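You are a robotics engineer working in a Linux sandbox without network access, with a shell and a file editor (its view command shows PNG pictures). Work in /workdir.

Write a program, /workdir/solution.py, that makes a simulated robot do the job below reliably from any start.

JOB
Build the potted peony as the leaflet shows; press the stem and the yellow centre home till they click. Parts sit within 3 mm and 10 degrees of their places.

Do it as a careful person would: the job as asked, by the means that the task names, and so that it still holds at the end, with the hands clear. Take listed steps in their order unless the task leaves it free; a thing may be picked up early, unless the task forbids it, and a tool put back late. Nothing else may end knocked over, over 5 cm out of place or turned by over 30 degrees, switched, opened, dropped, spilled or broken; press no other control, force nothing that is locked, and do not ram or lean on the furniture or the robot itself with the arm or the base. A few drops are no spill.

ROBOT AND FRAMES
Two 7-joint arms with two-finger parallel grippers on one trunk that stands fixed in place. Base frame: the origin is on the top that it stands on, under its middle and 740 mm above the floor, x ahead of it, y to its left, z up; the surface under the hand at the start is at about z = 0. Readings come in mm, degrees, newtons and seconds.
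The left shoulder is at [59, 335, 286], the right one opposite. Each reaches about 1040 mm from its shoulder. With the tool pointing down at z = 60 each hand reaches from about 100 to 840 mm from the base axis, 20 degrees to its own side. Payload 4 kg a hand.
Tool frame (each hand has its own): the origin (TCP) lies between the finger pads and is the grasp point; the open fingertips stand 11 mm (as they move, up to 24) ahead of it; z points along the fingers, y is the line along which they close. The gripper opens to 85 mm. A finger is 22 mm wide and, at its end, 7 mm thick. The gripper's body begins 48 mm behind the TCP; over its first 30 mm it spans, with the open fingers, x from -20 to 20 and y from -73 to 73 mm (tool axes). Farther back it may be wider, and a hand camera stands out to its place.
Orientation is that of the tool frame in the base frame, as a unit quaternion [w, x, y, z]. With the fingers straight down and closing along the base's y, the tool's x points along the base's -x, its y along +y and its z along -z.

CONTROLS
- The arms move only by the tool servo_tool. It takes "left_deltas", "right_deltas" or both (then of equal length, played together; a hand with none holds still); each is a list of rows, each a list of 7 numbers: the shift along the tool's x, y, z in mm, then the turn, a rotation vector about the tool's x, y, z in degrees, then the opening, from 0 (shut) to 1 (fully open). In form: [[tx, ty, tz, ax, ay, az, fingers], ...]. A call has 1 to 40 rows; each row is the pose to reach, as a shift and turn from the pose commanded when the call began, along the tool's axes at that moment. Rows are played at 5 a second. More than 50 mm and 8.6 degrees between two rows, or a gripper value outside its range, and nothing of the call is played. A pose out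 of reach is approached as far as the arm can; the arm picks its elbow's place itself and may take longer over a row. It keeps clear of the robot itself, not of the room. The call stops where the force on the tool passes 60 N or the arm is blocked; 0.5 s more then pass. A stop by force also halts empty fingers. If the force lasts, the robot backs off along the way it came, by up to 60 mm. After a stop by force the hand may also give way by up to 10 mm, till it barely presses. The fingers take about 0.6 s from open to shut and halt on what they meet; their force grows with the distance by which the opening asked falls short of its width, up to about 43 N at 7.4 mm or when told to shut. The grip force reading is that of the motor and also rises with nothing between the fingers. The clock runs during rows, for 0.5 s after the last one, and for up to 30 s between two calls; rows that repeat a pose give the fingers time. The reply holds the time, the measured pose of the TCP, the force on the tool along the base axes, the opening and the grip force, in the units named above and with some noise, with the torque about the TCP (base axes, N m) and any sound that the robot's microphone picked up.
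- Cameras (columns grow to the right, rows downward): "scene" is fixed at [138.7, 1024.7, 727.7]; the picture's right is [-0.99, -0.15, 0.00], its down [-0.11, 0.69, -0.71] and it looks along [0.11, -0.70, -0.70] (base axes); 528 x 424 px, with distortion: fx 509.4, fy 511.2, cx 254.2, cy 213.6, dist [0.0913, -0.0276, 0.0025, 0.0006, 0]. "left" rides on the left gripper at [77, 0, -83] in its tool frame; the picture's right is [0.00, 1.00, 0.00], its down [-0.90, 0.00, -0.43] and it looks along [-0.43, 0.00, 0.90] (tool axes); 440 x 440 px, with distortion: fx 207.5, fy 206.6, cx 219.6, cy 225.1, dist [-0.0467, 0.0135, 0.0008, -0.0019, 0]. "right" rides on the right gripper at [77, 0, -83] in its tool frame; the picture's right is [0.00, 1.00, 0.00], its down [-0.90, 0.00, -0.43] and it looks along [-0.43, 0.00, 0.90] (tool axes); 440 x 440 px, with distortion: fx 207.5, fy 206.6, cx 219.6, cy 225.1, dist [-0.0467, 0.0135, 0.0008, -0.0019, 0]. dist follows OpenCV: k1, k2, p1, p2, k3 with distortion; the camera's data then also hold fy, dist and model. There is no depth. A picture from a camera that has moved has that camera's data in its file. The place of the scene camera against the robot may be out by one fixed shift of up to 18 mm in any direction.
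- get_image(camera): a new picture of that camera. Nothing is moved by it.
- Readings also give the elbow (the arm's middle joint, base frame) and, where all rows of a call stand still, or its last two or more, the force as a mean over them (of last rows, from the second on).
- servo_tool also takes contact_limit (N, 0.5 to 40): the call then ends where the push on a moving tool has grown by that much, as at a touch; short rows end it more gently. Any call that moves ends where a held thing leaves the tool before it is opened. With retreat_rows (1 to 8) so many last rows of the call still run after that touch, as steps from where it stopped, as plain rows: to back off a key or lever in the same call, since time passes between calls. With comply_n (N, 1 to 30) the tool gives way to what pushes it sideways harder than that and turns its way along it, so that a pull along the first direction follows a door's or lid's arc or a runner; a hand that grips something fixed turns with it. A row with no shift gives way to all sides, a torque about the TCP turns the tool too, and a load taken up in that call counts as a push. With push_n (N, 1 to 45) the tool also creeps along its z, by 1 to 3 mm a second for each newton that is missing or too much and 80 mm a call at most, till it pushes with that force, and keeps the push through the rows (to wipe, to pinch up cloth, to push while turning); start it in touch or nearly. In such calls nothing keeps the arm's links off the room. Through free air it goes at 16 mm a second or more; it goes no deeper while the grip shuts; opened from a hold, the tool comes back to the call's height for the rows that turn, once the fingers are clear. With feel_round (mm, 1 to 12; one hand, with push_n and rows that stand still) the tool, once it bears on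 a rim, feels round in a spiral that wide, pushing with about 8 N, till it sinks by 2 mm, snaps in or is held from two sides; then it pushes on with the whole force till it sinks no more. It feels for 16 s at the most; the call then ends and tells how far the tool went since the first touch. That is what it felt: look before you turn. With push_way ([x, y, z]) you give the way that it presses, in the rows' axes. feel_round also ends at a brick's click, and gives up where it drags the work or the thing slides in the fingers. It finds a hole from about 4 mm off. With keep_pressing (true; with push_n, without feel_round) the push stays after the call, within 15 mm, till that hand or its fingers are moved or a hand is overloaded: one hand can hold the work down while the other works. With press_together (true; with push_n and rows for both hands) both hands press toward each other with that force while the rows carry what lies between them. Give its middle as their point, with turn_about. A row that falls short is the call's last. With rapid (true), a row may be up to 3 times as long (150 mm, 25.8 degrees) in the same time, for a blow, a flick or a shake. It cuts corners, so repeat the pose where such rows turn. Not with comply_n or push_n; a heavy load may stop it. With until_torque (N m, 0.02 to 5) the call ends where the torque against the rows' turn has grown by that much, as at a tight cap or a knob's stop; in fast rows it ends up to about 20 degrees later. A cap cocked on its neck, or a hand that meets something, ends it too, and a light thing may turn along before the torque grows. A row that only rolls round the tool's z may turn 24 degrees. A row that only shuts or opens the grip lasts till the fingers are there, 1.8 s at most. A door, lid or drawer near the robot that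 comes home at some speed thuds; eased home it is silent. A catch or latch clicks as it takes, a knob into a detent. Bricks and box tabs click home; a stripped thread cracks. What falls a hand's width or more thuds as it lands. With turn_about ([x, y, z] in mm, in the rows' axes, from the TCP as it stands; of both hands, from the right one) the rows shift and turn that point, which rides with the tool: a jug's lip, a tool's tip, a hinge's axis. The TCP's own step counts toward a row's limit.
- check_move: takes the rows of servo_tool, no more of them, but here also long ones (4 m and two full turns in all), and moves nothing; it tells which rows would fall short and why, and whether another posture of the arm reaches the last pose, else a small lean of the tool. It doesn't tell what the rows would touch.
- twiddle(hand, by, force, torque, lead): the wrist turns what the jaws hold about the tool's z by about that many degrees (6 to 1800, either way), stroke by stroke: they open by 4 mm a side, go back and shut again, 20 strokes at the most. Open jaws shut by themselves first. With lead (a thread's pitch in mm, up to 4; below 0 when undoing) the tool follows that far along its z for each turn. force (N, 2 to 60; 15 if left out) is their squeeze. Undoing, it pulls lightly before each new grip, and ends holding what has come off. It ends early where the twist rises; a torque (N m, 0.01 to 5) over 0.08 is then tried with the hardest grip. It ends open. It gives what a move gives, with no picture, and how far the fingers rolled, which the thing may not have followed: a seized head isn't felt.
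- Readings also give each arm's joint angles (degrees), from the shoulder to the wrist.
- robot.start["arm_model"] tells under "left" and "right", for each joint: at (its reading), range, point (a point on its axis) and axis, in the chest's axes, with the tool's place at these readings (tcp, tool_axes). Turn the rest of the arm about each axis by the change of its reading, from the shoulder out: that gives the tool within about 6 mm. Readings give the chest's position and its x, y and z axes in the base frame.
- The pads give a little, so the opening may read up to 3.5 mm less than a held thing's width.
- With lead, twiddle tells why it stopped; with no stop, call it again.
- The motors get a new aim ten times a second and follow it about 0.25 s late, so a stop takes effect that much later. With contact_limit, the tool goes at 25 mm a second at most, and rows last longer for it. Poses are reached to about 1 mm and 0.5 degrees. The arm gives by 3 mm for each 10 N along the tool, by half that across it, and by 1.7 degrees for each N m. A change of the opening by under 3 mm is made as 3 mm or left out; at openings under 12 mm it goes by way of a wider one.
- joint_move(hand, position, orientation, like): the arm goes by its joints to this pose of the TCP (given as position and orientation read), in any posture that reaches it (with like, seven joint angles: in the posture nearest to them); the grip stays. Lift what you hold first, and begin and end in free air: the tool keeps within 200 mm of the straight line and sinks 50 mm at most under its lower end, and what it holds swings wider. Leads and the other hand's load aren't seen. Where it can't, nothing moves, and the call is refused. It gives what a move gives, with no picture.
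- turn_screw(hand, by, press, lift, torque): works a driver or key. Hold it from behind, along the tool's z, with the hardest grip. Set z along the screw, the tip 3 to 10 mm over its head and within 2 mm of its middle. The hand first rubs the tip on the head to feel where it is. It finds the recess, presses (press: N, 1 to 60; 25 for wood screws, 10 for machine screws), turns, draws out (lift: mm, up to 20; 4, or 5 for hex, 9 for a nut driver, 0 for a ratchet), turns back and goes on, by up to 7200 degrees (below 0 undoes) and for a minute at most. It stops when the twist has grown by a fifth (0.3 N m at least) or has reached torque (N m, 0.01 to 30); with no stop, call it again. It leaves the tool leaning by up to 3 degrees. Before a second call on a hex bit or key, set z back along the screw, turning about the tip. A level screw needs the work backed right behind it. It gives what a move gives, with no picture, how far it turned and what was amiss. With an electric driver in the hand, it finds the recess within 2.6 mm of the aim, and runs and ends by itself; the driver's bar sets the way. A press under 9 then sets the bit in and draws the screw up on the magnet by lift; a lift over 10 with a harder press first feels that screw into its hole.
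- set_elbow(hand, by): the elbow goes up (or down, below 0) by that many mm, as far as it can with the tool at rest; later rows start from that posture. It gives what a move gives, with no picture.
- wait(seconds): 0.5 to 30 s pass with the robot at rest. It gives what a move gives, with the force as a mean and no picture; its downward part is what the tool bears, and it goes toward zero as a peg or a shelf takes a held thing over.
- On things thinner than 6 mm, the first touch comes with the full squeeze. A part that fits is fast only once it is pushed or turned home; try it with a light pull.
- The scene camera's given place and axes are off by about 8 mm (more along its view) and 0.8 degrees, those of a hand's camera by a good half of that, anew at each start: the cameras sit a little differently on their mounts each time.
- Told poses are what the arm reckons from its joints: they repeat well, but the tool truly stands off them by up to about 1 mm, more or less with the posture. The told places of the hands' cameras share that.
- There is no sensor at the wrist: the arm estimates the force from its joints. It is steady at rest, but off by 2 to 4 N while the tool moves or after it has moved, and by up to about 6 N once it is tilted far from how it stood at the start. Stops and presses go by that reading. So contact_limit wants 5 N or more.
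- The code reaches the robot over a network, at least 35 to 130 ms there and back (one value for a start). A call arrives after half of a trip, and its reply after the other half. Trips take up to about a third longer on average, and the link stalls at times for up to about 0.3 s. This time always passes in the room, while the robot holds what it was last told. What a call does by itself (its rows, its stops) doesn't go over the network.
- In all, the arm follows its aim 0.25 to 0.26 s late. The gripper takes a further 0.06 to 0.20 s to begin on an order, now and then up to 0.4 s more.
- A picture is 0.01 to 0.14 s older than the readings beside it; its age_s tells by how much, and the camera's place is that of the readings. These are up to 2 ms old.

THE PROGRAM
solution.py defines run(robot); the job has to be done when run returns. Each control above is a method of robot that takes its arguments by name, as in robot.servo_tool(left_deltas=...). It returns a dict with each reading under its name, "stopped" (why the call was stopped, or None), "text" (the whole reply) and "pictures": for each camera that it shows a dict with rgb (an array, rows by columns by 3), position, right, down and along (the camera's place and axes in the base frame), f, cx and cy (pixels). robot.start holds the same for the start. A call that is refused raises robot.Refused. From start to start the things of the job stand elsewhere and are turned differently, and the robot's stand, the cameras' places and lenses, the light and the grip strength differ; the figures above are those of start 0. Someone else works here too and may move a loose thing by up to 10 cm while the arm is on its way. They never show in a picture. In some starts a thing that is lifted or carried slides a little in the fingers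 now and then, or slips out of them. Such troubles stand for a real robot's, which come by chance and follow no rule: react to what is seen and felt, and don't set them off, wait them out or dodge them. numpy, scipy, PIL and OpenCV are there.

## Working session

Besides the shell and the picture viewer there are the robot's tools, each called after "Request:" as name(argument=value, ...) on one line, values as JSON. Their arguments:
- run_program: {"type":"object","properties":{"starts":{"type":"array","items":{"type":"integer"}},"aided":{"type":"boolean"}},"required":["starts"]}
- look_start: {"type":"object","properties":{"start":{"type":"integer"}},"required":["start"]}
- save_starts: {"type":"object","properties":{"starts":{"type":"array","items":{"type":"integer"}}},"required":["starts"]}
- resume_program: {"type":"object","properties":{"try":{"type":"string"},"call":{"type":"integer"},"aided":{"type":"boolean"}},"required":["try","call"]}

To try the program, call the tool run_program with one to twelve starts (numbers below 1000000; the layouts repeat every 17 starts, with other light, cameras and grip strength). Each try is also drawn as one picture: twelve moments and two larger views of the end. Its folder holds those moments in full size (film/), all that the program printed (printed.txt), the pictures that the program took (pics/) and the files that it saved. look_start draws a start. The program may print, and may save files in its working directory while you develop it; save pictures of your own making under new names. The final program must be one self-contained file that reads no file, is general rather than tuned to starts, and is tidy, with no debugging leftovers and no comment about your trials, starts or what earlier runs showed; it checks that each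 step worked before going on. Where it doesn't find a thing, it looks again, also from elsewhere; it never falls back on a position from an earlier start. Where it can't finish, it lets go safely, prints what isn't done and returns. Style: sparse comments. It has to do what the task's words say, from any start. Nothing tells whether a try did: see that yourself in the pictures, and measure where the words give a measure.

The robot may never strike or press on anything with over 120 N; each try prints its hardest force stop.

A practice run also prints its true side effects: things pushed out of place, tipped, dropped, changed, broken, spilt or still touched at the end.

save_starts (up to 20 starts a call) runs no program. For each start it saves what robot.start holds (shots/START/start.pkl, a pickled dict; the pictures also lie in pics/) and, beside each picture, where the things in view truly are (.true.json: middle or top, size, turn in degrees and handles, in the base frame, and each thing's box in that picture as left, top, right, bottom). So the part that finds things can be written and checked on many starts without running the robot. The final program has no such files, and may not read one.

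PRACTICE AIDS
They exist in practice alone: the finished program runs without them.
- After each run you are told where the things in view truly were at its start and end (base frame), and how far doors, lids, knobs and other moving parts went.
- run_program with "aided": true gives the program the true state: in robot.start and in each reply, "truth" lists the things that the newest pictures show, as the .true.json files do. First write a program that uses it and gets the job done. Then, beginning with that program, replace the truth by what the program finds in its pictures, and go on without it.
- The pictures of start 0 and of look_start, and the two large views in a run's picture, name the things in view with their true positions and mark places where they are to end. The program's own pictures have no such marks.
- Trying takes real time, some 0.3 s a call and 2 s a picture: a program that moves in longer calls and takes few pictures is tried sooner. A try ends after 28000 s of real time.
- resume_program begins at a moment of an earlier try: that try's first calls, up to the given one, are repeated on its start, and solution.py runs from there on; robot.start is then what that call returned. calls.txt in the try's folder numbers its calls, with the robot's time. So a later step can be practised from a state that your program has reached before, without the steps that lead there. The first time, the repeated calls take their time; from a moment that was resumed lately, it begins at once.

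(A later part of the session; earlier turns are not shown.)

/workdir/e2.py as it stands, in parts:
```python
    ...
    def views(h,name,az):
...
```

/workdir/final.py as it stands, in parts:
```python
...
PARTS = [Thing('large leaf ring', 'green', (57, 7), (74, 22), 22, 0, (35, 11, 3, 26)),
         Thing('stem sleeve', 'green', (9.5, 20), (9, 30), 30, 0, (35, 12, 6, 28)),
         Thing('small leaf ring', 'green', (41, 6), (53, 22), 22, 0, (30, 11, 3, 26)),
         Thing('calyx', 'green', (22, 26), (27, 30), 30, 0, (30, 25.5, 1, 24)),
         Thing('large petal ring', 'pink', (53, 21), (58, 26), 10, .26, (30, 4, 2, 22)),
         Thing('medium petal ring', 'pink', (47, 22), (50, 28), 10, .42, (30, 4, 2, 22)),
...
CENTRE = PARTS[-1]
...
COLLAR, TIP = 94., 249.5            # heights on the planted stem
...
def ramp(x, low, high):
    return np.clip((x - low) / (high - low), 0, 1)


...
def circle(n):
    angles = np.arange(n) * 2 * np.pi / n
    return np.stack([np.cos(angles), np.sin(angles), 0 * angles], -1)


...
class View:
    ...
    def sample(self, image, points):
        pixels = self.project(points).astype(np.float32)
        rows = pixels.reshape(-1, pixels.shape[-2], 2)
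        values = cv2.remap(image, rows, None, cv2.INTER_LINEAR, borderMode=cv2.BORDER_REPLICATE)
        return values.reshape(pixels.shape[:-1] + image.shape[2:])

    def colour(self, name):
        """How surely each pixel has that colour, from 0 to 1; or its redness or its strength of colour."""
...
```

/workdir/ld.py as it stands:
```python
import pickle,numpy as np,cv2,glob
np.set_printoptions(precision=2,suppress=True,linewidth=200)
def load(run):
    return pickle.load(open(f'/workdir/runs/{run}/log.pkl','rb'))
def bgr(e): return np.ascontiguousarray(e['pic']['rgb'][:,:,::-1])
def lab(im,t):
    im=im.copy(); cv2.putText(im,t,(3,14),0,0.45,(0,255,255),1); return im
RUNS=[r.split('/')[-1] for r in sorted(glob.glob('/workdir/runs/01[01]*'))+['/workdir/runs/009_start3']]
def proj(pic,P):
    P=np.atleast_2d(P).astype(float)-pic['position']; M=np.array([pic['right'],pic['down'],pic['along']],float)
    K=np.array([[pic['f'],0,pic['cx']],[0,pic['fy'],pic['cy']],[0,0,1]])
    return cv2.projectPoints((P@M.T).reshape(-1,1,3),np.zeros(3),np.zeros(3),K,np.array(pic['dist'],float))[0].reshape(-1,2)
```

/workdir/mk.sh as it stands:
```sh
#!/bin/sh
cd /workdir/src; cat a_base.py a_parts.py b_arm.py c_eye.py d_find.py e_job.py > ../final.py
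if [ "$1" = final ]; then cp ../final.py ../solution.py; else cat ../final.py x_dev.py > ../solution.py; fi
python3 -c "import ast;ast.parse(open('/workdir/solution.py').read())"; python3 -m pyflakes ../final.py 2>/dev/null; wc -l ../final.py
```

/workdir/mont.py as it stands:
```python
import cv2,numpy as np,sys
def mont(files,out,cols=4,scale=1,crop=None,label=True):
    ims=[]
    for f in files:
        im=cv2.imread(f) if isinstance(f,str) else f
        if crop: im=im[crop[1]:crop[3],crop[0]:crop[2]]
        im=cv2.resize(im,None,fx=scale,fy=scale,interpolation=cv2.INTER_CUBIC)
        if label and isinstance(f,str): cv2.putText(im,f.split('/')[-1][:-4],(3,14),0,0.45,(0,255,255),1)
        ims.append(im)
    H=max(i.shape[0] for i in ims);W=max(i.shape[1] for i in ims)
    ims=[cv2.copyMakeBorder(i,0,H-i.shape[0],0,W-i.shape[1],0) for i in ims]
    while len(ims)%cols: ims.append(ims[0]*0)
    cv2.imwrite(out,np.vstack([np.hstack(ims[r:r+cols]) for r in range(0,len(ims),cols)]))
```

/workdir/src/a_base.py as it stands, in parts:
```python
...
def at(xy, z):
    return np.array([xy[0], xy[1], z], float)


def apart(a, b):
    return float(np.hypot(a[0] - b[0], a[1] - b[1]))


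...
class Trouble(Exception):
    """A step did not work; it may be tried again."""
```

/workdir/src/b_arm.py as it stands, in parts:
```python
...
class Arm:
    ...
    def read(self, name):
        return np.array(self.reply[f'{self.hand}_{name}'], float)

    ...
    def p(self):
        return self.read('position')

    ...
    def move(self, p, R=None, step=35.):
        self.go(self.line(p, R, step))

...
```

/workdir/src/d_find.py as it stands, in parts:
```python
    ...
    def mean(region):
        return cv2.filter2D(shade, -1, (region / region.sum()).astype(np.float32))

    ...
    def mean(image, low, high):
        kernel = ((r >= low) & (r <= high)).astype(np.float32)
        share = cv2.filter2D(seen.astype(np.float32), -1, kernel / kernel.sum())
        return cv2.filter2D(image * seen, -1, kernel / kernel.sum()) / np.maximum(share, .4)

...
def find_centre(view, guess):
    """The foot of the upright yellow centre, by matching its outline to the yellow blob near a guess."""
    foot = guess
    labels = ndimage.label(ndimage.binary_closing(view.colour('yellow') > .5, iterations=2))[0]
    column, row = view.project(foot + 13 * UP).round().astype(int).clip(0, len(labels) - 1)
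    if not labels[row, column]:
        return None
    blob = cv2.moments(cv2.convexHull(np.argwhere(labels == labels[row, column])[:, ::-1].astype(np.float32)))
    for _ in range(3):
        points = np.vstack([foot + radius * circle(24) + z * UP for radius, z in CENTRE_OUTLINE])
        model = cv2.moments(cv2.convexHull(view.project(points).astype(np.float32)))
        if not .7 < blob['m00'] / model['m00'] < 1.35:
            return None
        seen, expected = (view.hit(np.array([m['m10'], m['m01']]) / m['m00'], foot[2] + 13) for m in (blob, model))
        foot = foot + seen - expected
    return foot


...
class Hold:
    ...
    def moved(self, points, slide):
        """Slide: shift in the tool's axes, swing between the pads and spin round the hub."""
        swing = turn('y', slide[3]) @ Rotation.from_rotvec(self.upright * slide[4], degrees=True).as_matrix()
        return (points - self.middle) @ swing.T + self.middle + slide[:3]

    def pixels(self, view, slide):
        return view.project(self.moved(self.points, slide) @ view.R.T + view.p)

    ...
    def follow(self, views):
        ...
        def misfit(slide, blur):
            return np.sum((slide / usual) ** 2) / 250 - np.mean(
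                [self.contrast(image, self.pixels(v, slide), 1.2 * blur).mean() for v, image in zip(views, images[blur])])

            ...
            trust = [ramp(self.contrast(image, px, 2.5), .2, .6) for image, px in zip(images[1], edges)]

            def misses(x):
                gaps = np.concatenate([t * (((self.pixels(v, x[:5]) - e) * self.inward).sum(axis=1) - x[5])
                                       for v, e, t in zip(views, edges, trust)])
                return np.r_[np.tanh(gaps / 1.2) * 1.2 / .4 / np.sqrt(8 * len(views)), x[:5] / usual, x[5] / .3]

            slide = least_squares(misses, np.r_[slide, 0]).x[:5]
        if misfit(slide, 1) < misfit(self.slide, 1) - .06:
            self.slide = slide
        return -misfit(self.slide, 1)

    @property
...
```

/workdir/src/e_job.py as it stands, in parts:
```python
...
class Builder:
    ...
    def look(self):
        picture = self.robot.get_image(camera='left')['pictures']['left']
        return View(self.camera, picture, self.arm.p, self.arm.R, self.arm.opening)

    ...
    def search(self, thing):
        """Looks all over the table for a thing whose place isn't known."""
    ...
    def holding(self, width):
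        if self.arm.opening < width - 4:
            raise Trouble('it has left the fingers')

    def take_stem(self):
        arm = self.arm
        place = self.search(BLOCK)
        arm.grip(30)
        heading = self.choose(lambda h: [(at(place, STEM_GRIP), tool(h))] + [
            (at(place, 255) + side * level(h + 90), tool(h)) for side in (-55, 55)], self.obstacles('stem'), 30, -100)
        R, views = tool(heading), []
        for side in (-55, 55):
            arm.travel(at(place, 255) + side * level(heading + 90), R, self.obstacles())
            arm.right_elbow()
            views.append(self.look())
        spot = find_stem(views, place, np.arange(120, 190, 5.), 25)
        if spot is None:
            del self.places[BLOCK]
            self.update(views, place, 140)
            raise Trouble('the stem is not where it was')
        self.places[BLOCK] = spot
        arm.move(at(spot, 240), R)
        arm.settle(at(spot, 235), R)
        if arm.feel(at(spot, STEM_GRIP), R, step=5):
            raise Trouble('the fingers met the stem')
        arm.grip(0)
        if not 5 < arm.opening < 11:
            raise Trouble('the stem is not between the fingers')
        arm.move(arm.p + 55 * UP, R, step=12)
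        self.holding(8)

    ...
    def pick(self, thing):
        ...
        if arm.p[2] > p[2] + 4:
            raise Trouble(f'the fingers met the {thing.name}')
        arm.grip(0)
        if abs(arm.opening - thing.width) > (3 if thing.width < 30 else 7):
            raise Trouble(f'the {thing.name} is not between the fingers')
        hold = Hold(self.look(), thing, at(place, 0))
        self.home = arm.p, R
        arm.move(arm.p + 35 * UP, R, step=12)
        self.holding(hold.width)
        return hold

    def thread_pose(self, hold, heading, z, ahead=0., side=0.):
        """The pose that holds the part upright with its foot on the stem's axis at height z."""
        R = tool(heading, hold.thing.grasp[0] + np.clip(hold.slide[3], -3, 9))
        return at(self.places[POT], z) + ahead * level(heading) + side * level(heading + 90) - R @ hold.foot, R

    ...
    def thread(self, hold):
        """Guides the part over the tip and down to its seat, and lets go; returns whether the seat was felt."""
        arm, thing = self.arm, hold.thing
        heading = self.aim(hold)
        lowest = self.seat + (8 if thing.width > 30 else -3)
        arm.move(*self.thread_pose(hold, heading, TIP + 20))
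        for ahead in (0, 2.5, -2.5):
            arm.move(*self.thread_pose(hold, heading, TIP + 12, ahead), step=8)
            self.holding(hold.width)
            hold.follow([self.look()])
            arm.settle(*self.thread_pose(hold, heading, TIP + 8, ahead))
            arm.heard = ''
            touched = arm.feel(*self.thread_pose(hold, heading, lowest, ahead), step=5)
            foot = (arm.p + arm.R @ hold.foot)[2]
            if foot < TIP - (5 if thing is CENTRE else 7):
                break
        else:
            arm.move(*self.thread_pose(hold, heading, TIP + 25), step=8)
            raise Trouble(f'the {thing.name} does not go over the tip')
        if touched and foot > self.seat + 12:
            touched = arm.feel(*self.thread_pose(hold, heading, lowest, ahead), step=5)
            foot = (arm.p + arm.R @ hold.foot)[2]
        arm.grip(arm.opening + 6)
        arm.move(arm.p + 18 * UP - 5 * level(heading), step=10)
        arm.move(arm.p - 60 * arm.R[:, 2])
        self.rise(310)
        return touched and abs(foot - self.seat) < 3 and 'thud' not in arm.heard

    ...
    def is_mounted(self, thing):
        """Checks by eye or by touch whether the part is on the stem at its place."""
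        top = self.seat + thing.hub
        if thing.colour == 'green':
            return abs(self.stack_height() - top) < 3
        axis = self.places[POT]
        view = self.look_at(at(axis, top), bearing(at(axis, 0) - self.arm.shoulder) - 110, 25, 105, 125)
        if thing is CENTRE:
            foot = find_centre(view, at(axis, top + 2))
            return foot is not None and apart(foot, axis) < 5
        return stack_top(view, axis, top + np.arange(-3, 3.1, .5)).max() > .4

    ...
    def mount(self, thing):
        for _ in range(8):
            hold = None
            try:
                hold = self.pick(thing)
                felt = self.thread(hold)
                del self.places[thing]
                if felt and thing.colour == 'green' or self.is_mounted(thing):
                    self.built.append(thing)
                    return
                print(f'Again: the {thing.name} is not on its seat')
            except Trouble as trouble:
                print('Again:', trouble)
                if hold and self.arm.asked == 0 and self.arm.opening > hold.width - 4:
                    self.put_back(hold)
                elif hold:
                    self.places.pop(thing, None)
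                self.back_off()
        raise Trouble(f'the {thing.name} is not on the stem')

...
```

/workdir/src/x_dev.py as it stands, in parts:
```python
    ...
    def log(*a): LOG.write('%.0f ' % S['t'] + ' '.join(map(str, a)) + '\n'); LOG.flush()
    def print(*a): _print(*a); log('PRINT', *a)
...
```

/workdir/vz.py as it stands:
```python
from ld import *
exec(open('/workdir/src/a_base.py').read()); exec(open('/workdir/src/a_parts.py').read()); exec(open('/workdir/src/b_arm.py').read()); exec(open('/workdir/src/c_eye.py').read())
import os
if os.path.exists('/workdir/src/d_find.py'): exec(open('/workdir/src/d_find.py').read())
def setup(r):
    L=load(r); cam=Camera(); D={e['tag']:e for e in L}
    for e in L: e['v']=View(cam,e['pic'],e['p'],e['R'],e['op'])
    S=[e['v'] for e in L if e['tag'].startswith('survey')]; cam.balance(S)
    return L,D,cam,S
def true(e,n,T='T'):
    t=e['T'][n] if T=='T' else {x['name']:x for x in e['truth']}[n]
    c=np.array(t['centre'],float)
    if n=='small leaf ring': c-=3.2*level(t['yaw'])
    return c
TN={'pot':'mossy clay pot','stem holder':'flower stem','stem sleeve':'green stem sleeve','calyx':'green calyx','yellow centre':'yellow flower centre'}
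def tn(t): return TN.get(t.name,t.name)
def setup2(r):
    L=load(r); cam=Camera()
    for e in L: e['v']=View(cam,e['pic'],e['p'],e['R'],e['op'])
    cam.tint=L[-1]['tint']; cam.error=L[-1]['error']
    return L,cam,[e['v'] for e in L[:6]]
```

View /workdir/v/a.png

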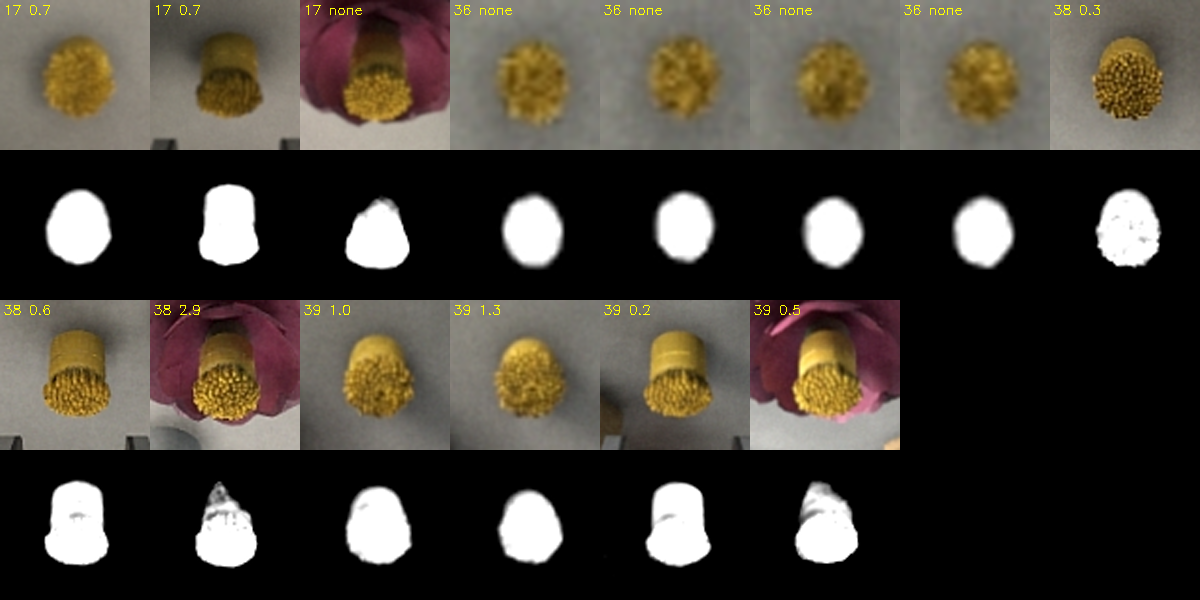

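```bash
cd /workdir && python3 w4.py | paste - - - - 
```

```text
17 4 0.81 -0.35 0	17 5 0.92 -0.31 0	17 6 1.08 -0.48 0	17 7 1.29 0.11 1
35 4 0.72 -0.05 -2	35 5 0.90 0.02 -2	35 6 1.06 -0.29 -1	36 4 0.60 -0.10 -2
36 5 0.80 -0.39 0	36 6 1.00 -0.50 0	36 7 1.35 -0.18 0	37 4 0.40 0.36 -6
38 4 0.75 -0.39 0	38 5 0.86 -0.35 -1	38 6 0.99 -0.48 -1	38 7 1.27 -0.69 0
39 4 0.58 -0.30 -1	39 5 0.78 -0.29 -2	39 6 0.96 -0.42 -1	39 7 1.29 -0.68 0
```

```bash
cd /workdir && cat > w5.py <<'E'
from vz import *
import glob,sys,re
np.set_printoptions(precision=1,suppress=True,linewidth=220)
for r in sorted(sum([glob.glob('runs/%s*'%a) for a in sys.argv[1:]],[])):
    L=load(r[5:]); txt=open(r+'/log.txt').read()
    for m in re.finditer(r'picked (.*?) \[.*?pic (\d+)\n(.*?)(?=picked|\Z)',txt,re.S):
        th=[p for p in PARTS if p.name==m[1]][0]; k=int(m[2])-1
        def loc(e):
            t=[x for x in e['truth'] or [] if x['name']==tn(th)]
            return e['R'].T@(np.array(t[0]['centre'])-e['p']) if t else None
        a=loc(L[k]); js=[j for j in range(k+1,min(k+4,len(L))) if L[j]['tag'] in('aim/g','thread/g')]
        d=[loc(L[j])-a for j in js if a is not None and loc(L[j]) is not None]
        F=re.findall(r'follow (\S+) (\[.*?\])',m[3]); dop=[L[j]['op']-L[k]['op'] for j in js]
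        big=(d and np.abs(d[-1]).max()>1.5) or any(f[1]!='[0. 0. 0. 0. 0.]' for f in F) or len(F)!=2 or float(F[0][0])<.3 or np.abs(dop).max()>.5
        if big: print(r[14:],m[1][:11],'d',d[-1] if d else None,'dop',np.array(dop),[f[0] for f in F],F[-1][1] if F else '',re.findall(r'short (\S+) z \S+ thread',m[3]))
E
python3 w5.py 012 013
```

```text
17 large leaf  d [ 0.2 -0.3 -0.2] dop [0. 0. 0.] ['0.45', '0.45'] [-1.1 -0.5  0.6 -0.1  0.1] ['26.4', '3.6']
24 stem sleeve d [-0.5 -0.5 -0.3] dop [0. 0. 0.] ['0.64', '0.61'] [ 1.1 -0.2 -0.1 -0.7 -0.1] ['2.6']
24 small leaf  d [-0.5 -0.  -0.1] dop [-0.5 -0.5 -0.5] ['0.64', '0.57'] [ 0.7  0.1 -0.1  0.2  0. ] ['2.5']
24 calyx d [ 0.3 -0.2 -0.1] dop [0. 0. 0.] ['0.51', '0.52'] [ 1.2  0.1  0.3 -0.2  0.3] ['2.2']
24 large petal d [-0.4  1.1  0.2] dop [0. 0. 0.] ['0.34', '0.36'] [ 1.4 -0.9 -1.2  0.5  0.2] ['3.2']
27 large leaf  d [-1.   1.3  0.4] dop [0. 0. 0.] ['0.55', '0.52'] [ 0.9 -0.5 -0.5  0.1 -0.1] ['2.7']
27 stem sleeve d [-0.4  0.4  0.2] dop [ 0.   0.  -0.8] ['0.65', '0.63'] [-0.5 -0.7  0.2  0.3 -0.2] ['3.3']
27 small leaf  d [-0.1 -0.   0.3] dop [0. 0. 0.] ['0.60', '0.60'] [ 0.7  0.9 -0.4  0.2 -0. ] ['3.5']
27 calyx d [-0.6  0.6 -0. ] dop [0. 0. 0.] ['0.61', '0.63'] [ 0.5 -0.4  0.3 -0.2  0.1] ['3.0']
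30 large leaf  d [-0.3  0.3  0.2] dop [0. 0. 0.] ['0.45', '0.46'] [-1.5 -0.6  0.9 -0.1  0.1] ['3.2']
30 large petal d [ 0.8  0.  -1. ] dop [0. 0. 0.] ['0.35', '0.37'] [-1.1 -0.7  0.2  0.3  0.4] ['3.3']
17 large leaf  d [-0.7  0.4  0.4] dop [0. 0. 0.] ['0.45', '0.47'] [-1.1 -0.5  0.7 -0.2  0. ] ['3.4']
17 stem sleeve d [ 0.3 -0.   0.3] dop [-0.4 -0.4 -0.4] ['0.37', '0.38'] [-0.6 -1.5 -0.1 -1.1 -0.1] ['3.8']
17 small leaf  d [ 1.4  0.2 -0.6] dop [-0.3 -0.3 -0.3] ['0.52', '0.51'] [ 0.5 -0.6 -0.3 -0.  -2.7] ['3.4']
17 large petal d [ 0.4  0.9 -0.2] dop [0. 0. 0.] ['0.40', '0.39'] [ 0.1 -1.6 -1.2  0.7 -0.5] ['4.5']
17 medium peta d [-0.2  0.4  0.9] dop [-0.4 -0.4 -0.4] ['0.49', '0.40'] [ 1.3 -0.6 -0.8  3.3  0.5] ['3.4']
35 large leaf  d [ 0.8 -0.7 -0.9] dop [0. 0. 0.] ['0.21', '0.37'] [ 0.6 -0.4 -0.3  0.1 -3.6] ['3.3']
35 stem sleeve d [ 0.3 -0.  -0.9] dop [0. 0. 0.] ['0.58', '0.62'] [-0.4 -0.3 -0.  -1.5 -0.2] ['3.5']
35 small leaf  d [-0.3  0.6 -4.3] dop [-0.5 -0.5 -0.5] ['0.54', '0.51'] [ 0.1  0.2 -4.3 -0.4 -2.3] ['3.2']
35 large petal d None dop [] []  []
35 tiny petal  d [-0.6 -1.2 -2. ] dop [-2.4 -2.4 -2.4] ['0.24', '0.12', '0.14', '0.03'] [0. 0. 0. 0. 0.] ['13.0', '12.9']
36 large leaf  d [-0.1 -0.9  0.5] dop [0. 0. 0.] ['0.57', '0.57'] [-1.  -0.1  0.5  0.1  0.3] ['3.4']
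36 stem sleeve d [ 1.2  0.8 -0.8] dop [0. 0. 0.] ['0.56', '0.55'] [ 0.1 -1.  -0.3 -0.7 -2.1] ['3.7']
36 calyx d [ 1.7 -0.5 -0.3] dop [0. 0. 0.] ['0.35', '0.31'] [-0.5 -0.7  0.1 -0.   0.2] ['3.5']
36 large petal d [-0.1  1.1 -0. ] dop [0. 0. 0.] ['0.27', '0.35'] [-0.3 -0.8 -0.5  0.1 -0. ] ['3.7']
36 medium peta d [1.2 0.  0.1] dop [0. 0. 0.] ['0.30', '0.24'] [-0.1 -0.9 -0.4 -0.1  0.4] ['3.5']
37 large leaf  d [-0.4  0.6 -1.5] dop [0. 0. 0.] ['0.23', '0.20'] [-1.1 -0.6  0.9  0.1 -0.1] ['2.3']
37 small leaf  d [ 0.3  0.8 -0.3] dop [0. 0. 0.] ['0.57', '0.53'] [-0.5 -0.8  0.3 -0.1 -0.1] ['3.1']
37 large petal d [-1.1 -0.3 -0.7] dop [0. 0. 0.] ['0.24', '0.21'] [-1.2 -0.5  0.4  0.2 -0. ] ['2.6']
38 large petal d [-1.6  0.8  0.8] dop [0. 0. 0.] ['0.53', '0.52'] [-1.   0.9  0.6  0.2  0.2] ['3.0']
38 medium peta d [ 0.1 -0.5 -0.7] dop [0. 0. 0.] ['0.50', '0.49'] [ 0.2  0.4 -0.1 -0.1 -0.2] ['3.0']
39 large petal d [ 0.3 -0.7  0. ] dop [0. 0. 0.] ['0.37', '0.36'] [ 0.4  1.1 -0.3  0.8  0.3] ['3.4']
39 small petal d [0.4 0.1 0.4] dop [0. 0. 0.] ['0.38', '0.27'] [ 0.1  0.   1.6 -0.2  0.2] ['2.0']
```

```bash
cd /workdir && grep -B3 -A6 "left the tool" runs/013_start35/log.txt | head -14 | cut -c1-180; grep -l "left the tool" runs/*/log.txt runs/*/printed.txt 2>/dev/null; grep -h -B2 -A1 "left the tool\|thud" runs/01[01]*/log.txt | cut -c1-200; sed -n 1,3p runs/013_start35/calls.txt | cut -c1-200
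```

```text
276   feel False short 1.6 z 31.2 pick
279 picked large petal ring [ 335.2 -126.8] w 17.9 foot [11.3  0.  29.3] pic 46
279   heading rel -112 room 26 clear 104
281   !! [401.3, 54.1, 64.7] 0.0 stopped in row 5 (left hand): the held thing left the tool; the commanded pose is now the measured one []
281 PRINT Again: stopped in row 5 (left hand): the held thing left the tool; the commanded pose is now the measured one
302   heading rel -160 room 33 clear 41
314   feel False short 1.3 z 30.9 pick
317 picked large petal ring [381.9 -20.7] w 17.9 foot [11.6  0.  28.7] pic 55
317   heading rel -112 room 26 clear 104
323   follow 0.52 [0. 0. 0. 0. 0.]
323   stem [341.7 220.3] pic 57
--
445   follow 0.14 [0. 0. 0. 0. 0.]
450   feel True short 12.9 z 275.9 thread
runs/011_start10/log.txt
runs/013_start35/log.txt
runs/013_start35/printed.txt
small petal ring
   heading (-120, 53, 127, 340)
   !! t 315.0 [118.8, 573.7, 131.1] 22.4 None ['heard: thud, thud']
   short by 2.0 stopped in row 9 (le
--
    341.3 small_petal_ring_over in hand [ 6.3 -0.1 16.9] tilt 0 op 17.3
   error [  0.   1. 117.]
344 down; foot 217.8: p [349.2 384.9 249.6] F [-0.8 -1.1  4.2] op 17.3 q [-48  17 -18 107 -18  77 -43] stopped in row 8 (left hand): the force on the tool changed  heard: thud, thud
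   left ([348.0, 381.0, 232.0], 0, [218.0, 246.0]) stem [348. 381. 152.]
--
   error [  1.   1. 114.]
106 down; foot 235.3: p [346.3 223.8 271. ] F [-0.7 -0.9  1.2] op 16.8 q [-12  20 -11 101 -21  85 -40] stopped in row 6 (left hand): the force on the tool changed  
   !! t 107.4 [347.0, 224.5, 271.5] 22.8 None ['heard: thud']
   left ([342.0, 220.0, 105.0], 0, [94.0, 116.0]) stem [342. 220. 152.]
--
    141.6 green_stem_sleeve_over in hand [ 4.6 -0.2 23.7] tilt 1 op 15.6
   error [  1.   0. 119.]
148 down; foot 115.7: p [348.5 227.7 153. ] F [-0.1  0.5  1.5] op 15.6 q [ 15  32  27 112 -35  75 -16] stopped in row 29 (left hand): the force on the tool changed heard: thud
   left ([342.0, 220.0, 131.0], 0, [116.0, 146.0]) stem [342. 220. 152.]
--
   error [  2.   6. 118.]
94 down; foot 245.3: p [318.2 327.6 281.4] F [0.2 1.4 1.6] op 16.4 q [-37  14 -13 108 -20  86 -37] stopped in row 4 (left hand): the force on the tool changed  
   !! t 95.1 [318.1, 327.5, 281.2] 22.8 None ['heard: thud']
   left ([315.0, 320.0, 105.0], 0, [94.0, 116.0]) stem [316. 320. 152.]
--
    120.7 green_stem_sleeve_over in hand [ 4.2  0.3 24. ] tilt 1 op 16.4
   error [  0.  -1. 119.]
127 down; foot 115.9: p [319.4 329.5 153.5] F [-1.1 -0.2  0.1] op 16.4 q [-33  26  -9 119 -21  63 -29] stopped in row 29 (left hand): the force on the tool changed heard: thud
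   left ([315.0, 320.0, 131.0], 0, [116.0, 146.0]) stem [316. 320. 152.]
--
   short by 0.3 None
    183.3 green_calyx_grip in hand [15.7  0.1 33.1] tilt 1 op 16.8
   !! t 184.5 [262.1, 587.1, 86.0] 0.0 stopped in row 3 (left hand): the held thing left the tool; the commanded pose is now the measured one []
    184.5 green_calyx_lift in hand [33.9  0.3 62.4] tilt 0 op 0.0
--
   error [  4.   4. 116.]
93 down; foot 247.7: p [269.2 222.3 283.2] F [1.6 0.2 1.6] op 16.4 q [ -1  11   0 111 -21  88 -32] stopped in row 3 (left hand): the force on the tool changed  
   !! t 96.5 [298.0, 248.0, 350.7] 22.9 None ['heard: thud, thud']
   left ([321.0, 372.0, 11.0], 179, [-1.0, 23.0]) stem [263. 217. 152.]
--
    124.8 green_stem_sleeve_over in hand [ 3.6  0.1 24.2] tilt 0 op 16.9
   error [ -1.   0. 118.]
131 down; foot 112.5: p [271.7 224.  149.2] F [ 0.2 -1.8  0.9] op 16.9 q [ -1  25   0 122 -23  64 -22]  heard: thud, thud
   left ([262.0, 217.0, 109.0], 0, [94.0, 124.0]) stem [263. 217. 152.]
1 0.8 s servo_tool
2 5.7 s servo_tool
3 9.1 s servo_tool
```

```bash
cd /workdir && python3 - <<'E'
from ld import *
L=load('013_start35')
for t in L[-1]['T'].values():
    if t['name'] in('tiny petal ring','flower stem','green calyx'): print(t)
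E
grep -n "tilt" src/x_aided.py | head -5; ls pics v | head -40
```

```text
{'name': 'green calyx', 'centre': [342.0, 221.0, 183.0], 'size': [52.0, 45.0, 30.0], 'yaw': 139.0, 'tilt': 0, 'foot_top_z': [168.0, 198.0]}
{'name': 'tiny petal ring', 'centre': [345.0, 244.0, 251.0], 'size': [53.0, 54.0, 24.0], 'yaw': 157.0, 'tilt': 9, 'foot_top_z': [233.0, 269.0]}
{'name': 'flower stem', 'centre': [342.0, 220.0, 152.0], 'size': [16.0, 16.0, 195.0], 'yaw': -112.0, 'tilt': 0, 'foot_top_z': [54.0, 250.0]}
4:# name: hub height, radius, height, tilt, corner z, corner lead, approach opening, grip opening
8:def grasp_pose(c,head,tilt,zc,a,op):
9:    R=tool(head,tilt)
11:def aim(target,head,tilt,elev,dist,side=0):
12:    R=tool(head,tilt); e=np.radians(elev)
pics:

v:
a.png
b.png
h.png
m.png
m2.png
```

```bash
cd /workdir && cat > ed.py <<'E'
def sub(f,a,b):
    f='/workdir/src/'+{'A':'a_base','P':'a_parts','B':'b_arm','C':'c_eye','D':'d_find','J':'e_job','X':'x_dev'}.get(f,f)+'.py'
    s=open(f).read(); assert s.count(a)==1,(f,a,s.count(a)); open(f,'w').write(s.replace(a,b))
def between(f,a,b,new):
    f='/workdir/src/'+{'A':'a_base','P':'a_parts','B':'b_arm','C':'c_eye','D':'d_find','J':'e_job','X':'x_dev'}.get(f,f)+'.py'
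    s=open(f).read(); assert s.count(a)==1,(f,a,s.count(a)); i=s.index(a); j=s.index(b,i+1) if b else len(s); open(f,'w').write(s[:i]+new+s[j:])
E
python3 - <<'E'
from ed import *
sub('D',"""    blob = cv2.moments(cv2.convexHull(np.argwhere(labels == labels[row, column])[:, ::-1].astype(np.float32)))
""","""    pixels = np.argwhere(labels == labels[row, column])[:, None, ::-1] + .5 * circle(4)[:, :2]
    blob = cv2.moments(cv2.convexHull(pixels.reshape(-1, 2).astype(np.float32)))
""")
sub('D',"if not .7 < blob","if not .6 < blob")
sub('D',"""        if misfit(slide, 1) < misfit(self.slide, 1) - .06:
            self.slide = slide
""","""        if misfit(slide, 1) < misfit(self.slide, 1) - .06:
            change = np.linalg.norm(self.moved(self.start, slide) - self.foot) + abs(slide[3] - self.slide[3]) / 4
            self.slide = self.slide + ramp(change, 1, 3) * (slide - self.slide)
""")
sub('J',"""            foot = find_centre(view, at(axis, top + 2))
            return foot is not None and apart(foot, axis) < 5
""","""            return view.sample(view.colour('yellow'), at(axis, top + 26) + 6 * circle(12)).mean() > .6
""")
sub('J',"if felt and thing.colour == 'green' or self.is_mounted(thing):","if felt and thing is not CENTRE or self.is_mounted(thing):")
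sub('J',"""        for ahead in (0, 2.5, -2.5):
            arm.move(*self.thread_pose(hold, heading, TIP + 12, ahead), step=8)
            self.holding(hold.width)
""","""        for ahead in (0, 2.5, -2.5)[:1 if thing.width > 30 else 3]:
            arm.move(*self.thread_pose(hold, heading, TIP + 12, ahead), step=8)
            self.unshifted(hold)
""")
sub('J',"""                self.holding(hold.width)
                views.append(self.look())
            heights""","""                self.unshifted(hold)
                views.append(self.look())
            heights""")
sub('J',"""    def take_stem(self):""","""    def unshifted(self, hold):
        self.holding(hold.width)
        if abs(self.arm.opening - hold.width) > 1.7:
            raise Trouble(f'the {hold.thing.name} has turned in the fingers')

    def take_stem(self):""")
sub('J',"if hold and self.arm.asked == 0 and self.arm.opening > hold.width - 4:","if hold and self.arm.asked == 0 and self.arm.opening > 6:")
sub('J',"""            hold = None
            try:
                hold = self.pick""","""            hold = None
            self.search(thing)
            try:
                hold = self.pick""")
E
./mk.sh
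```

```text
1174 ../final.py
```

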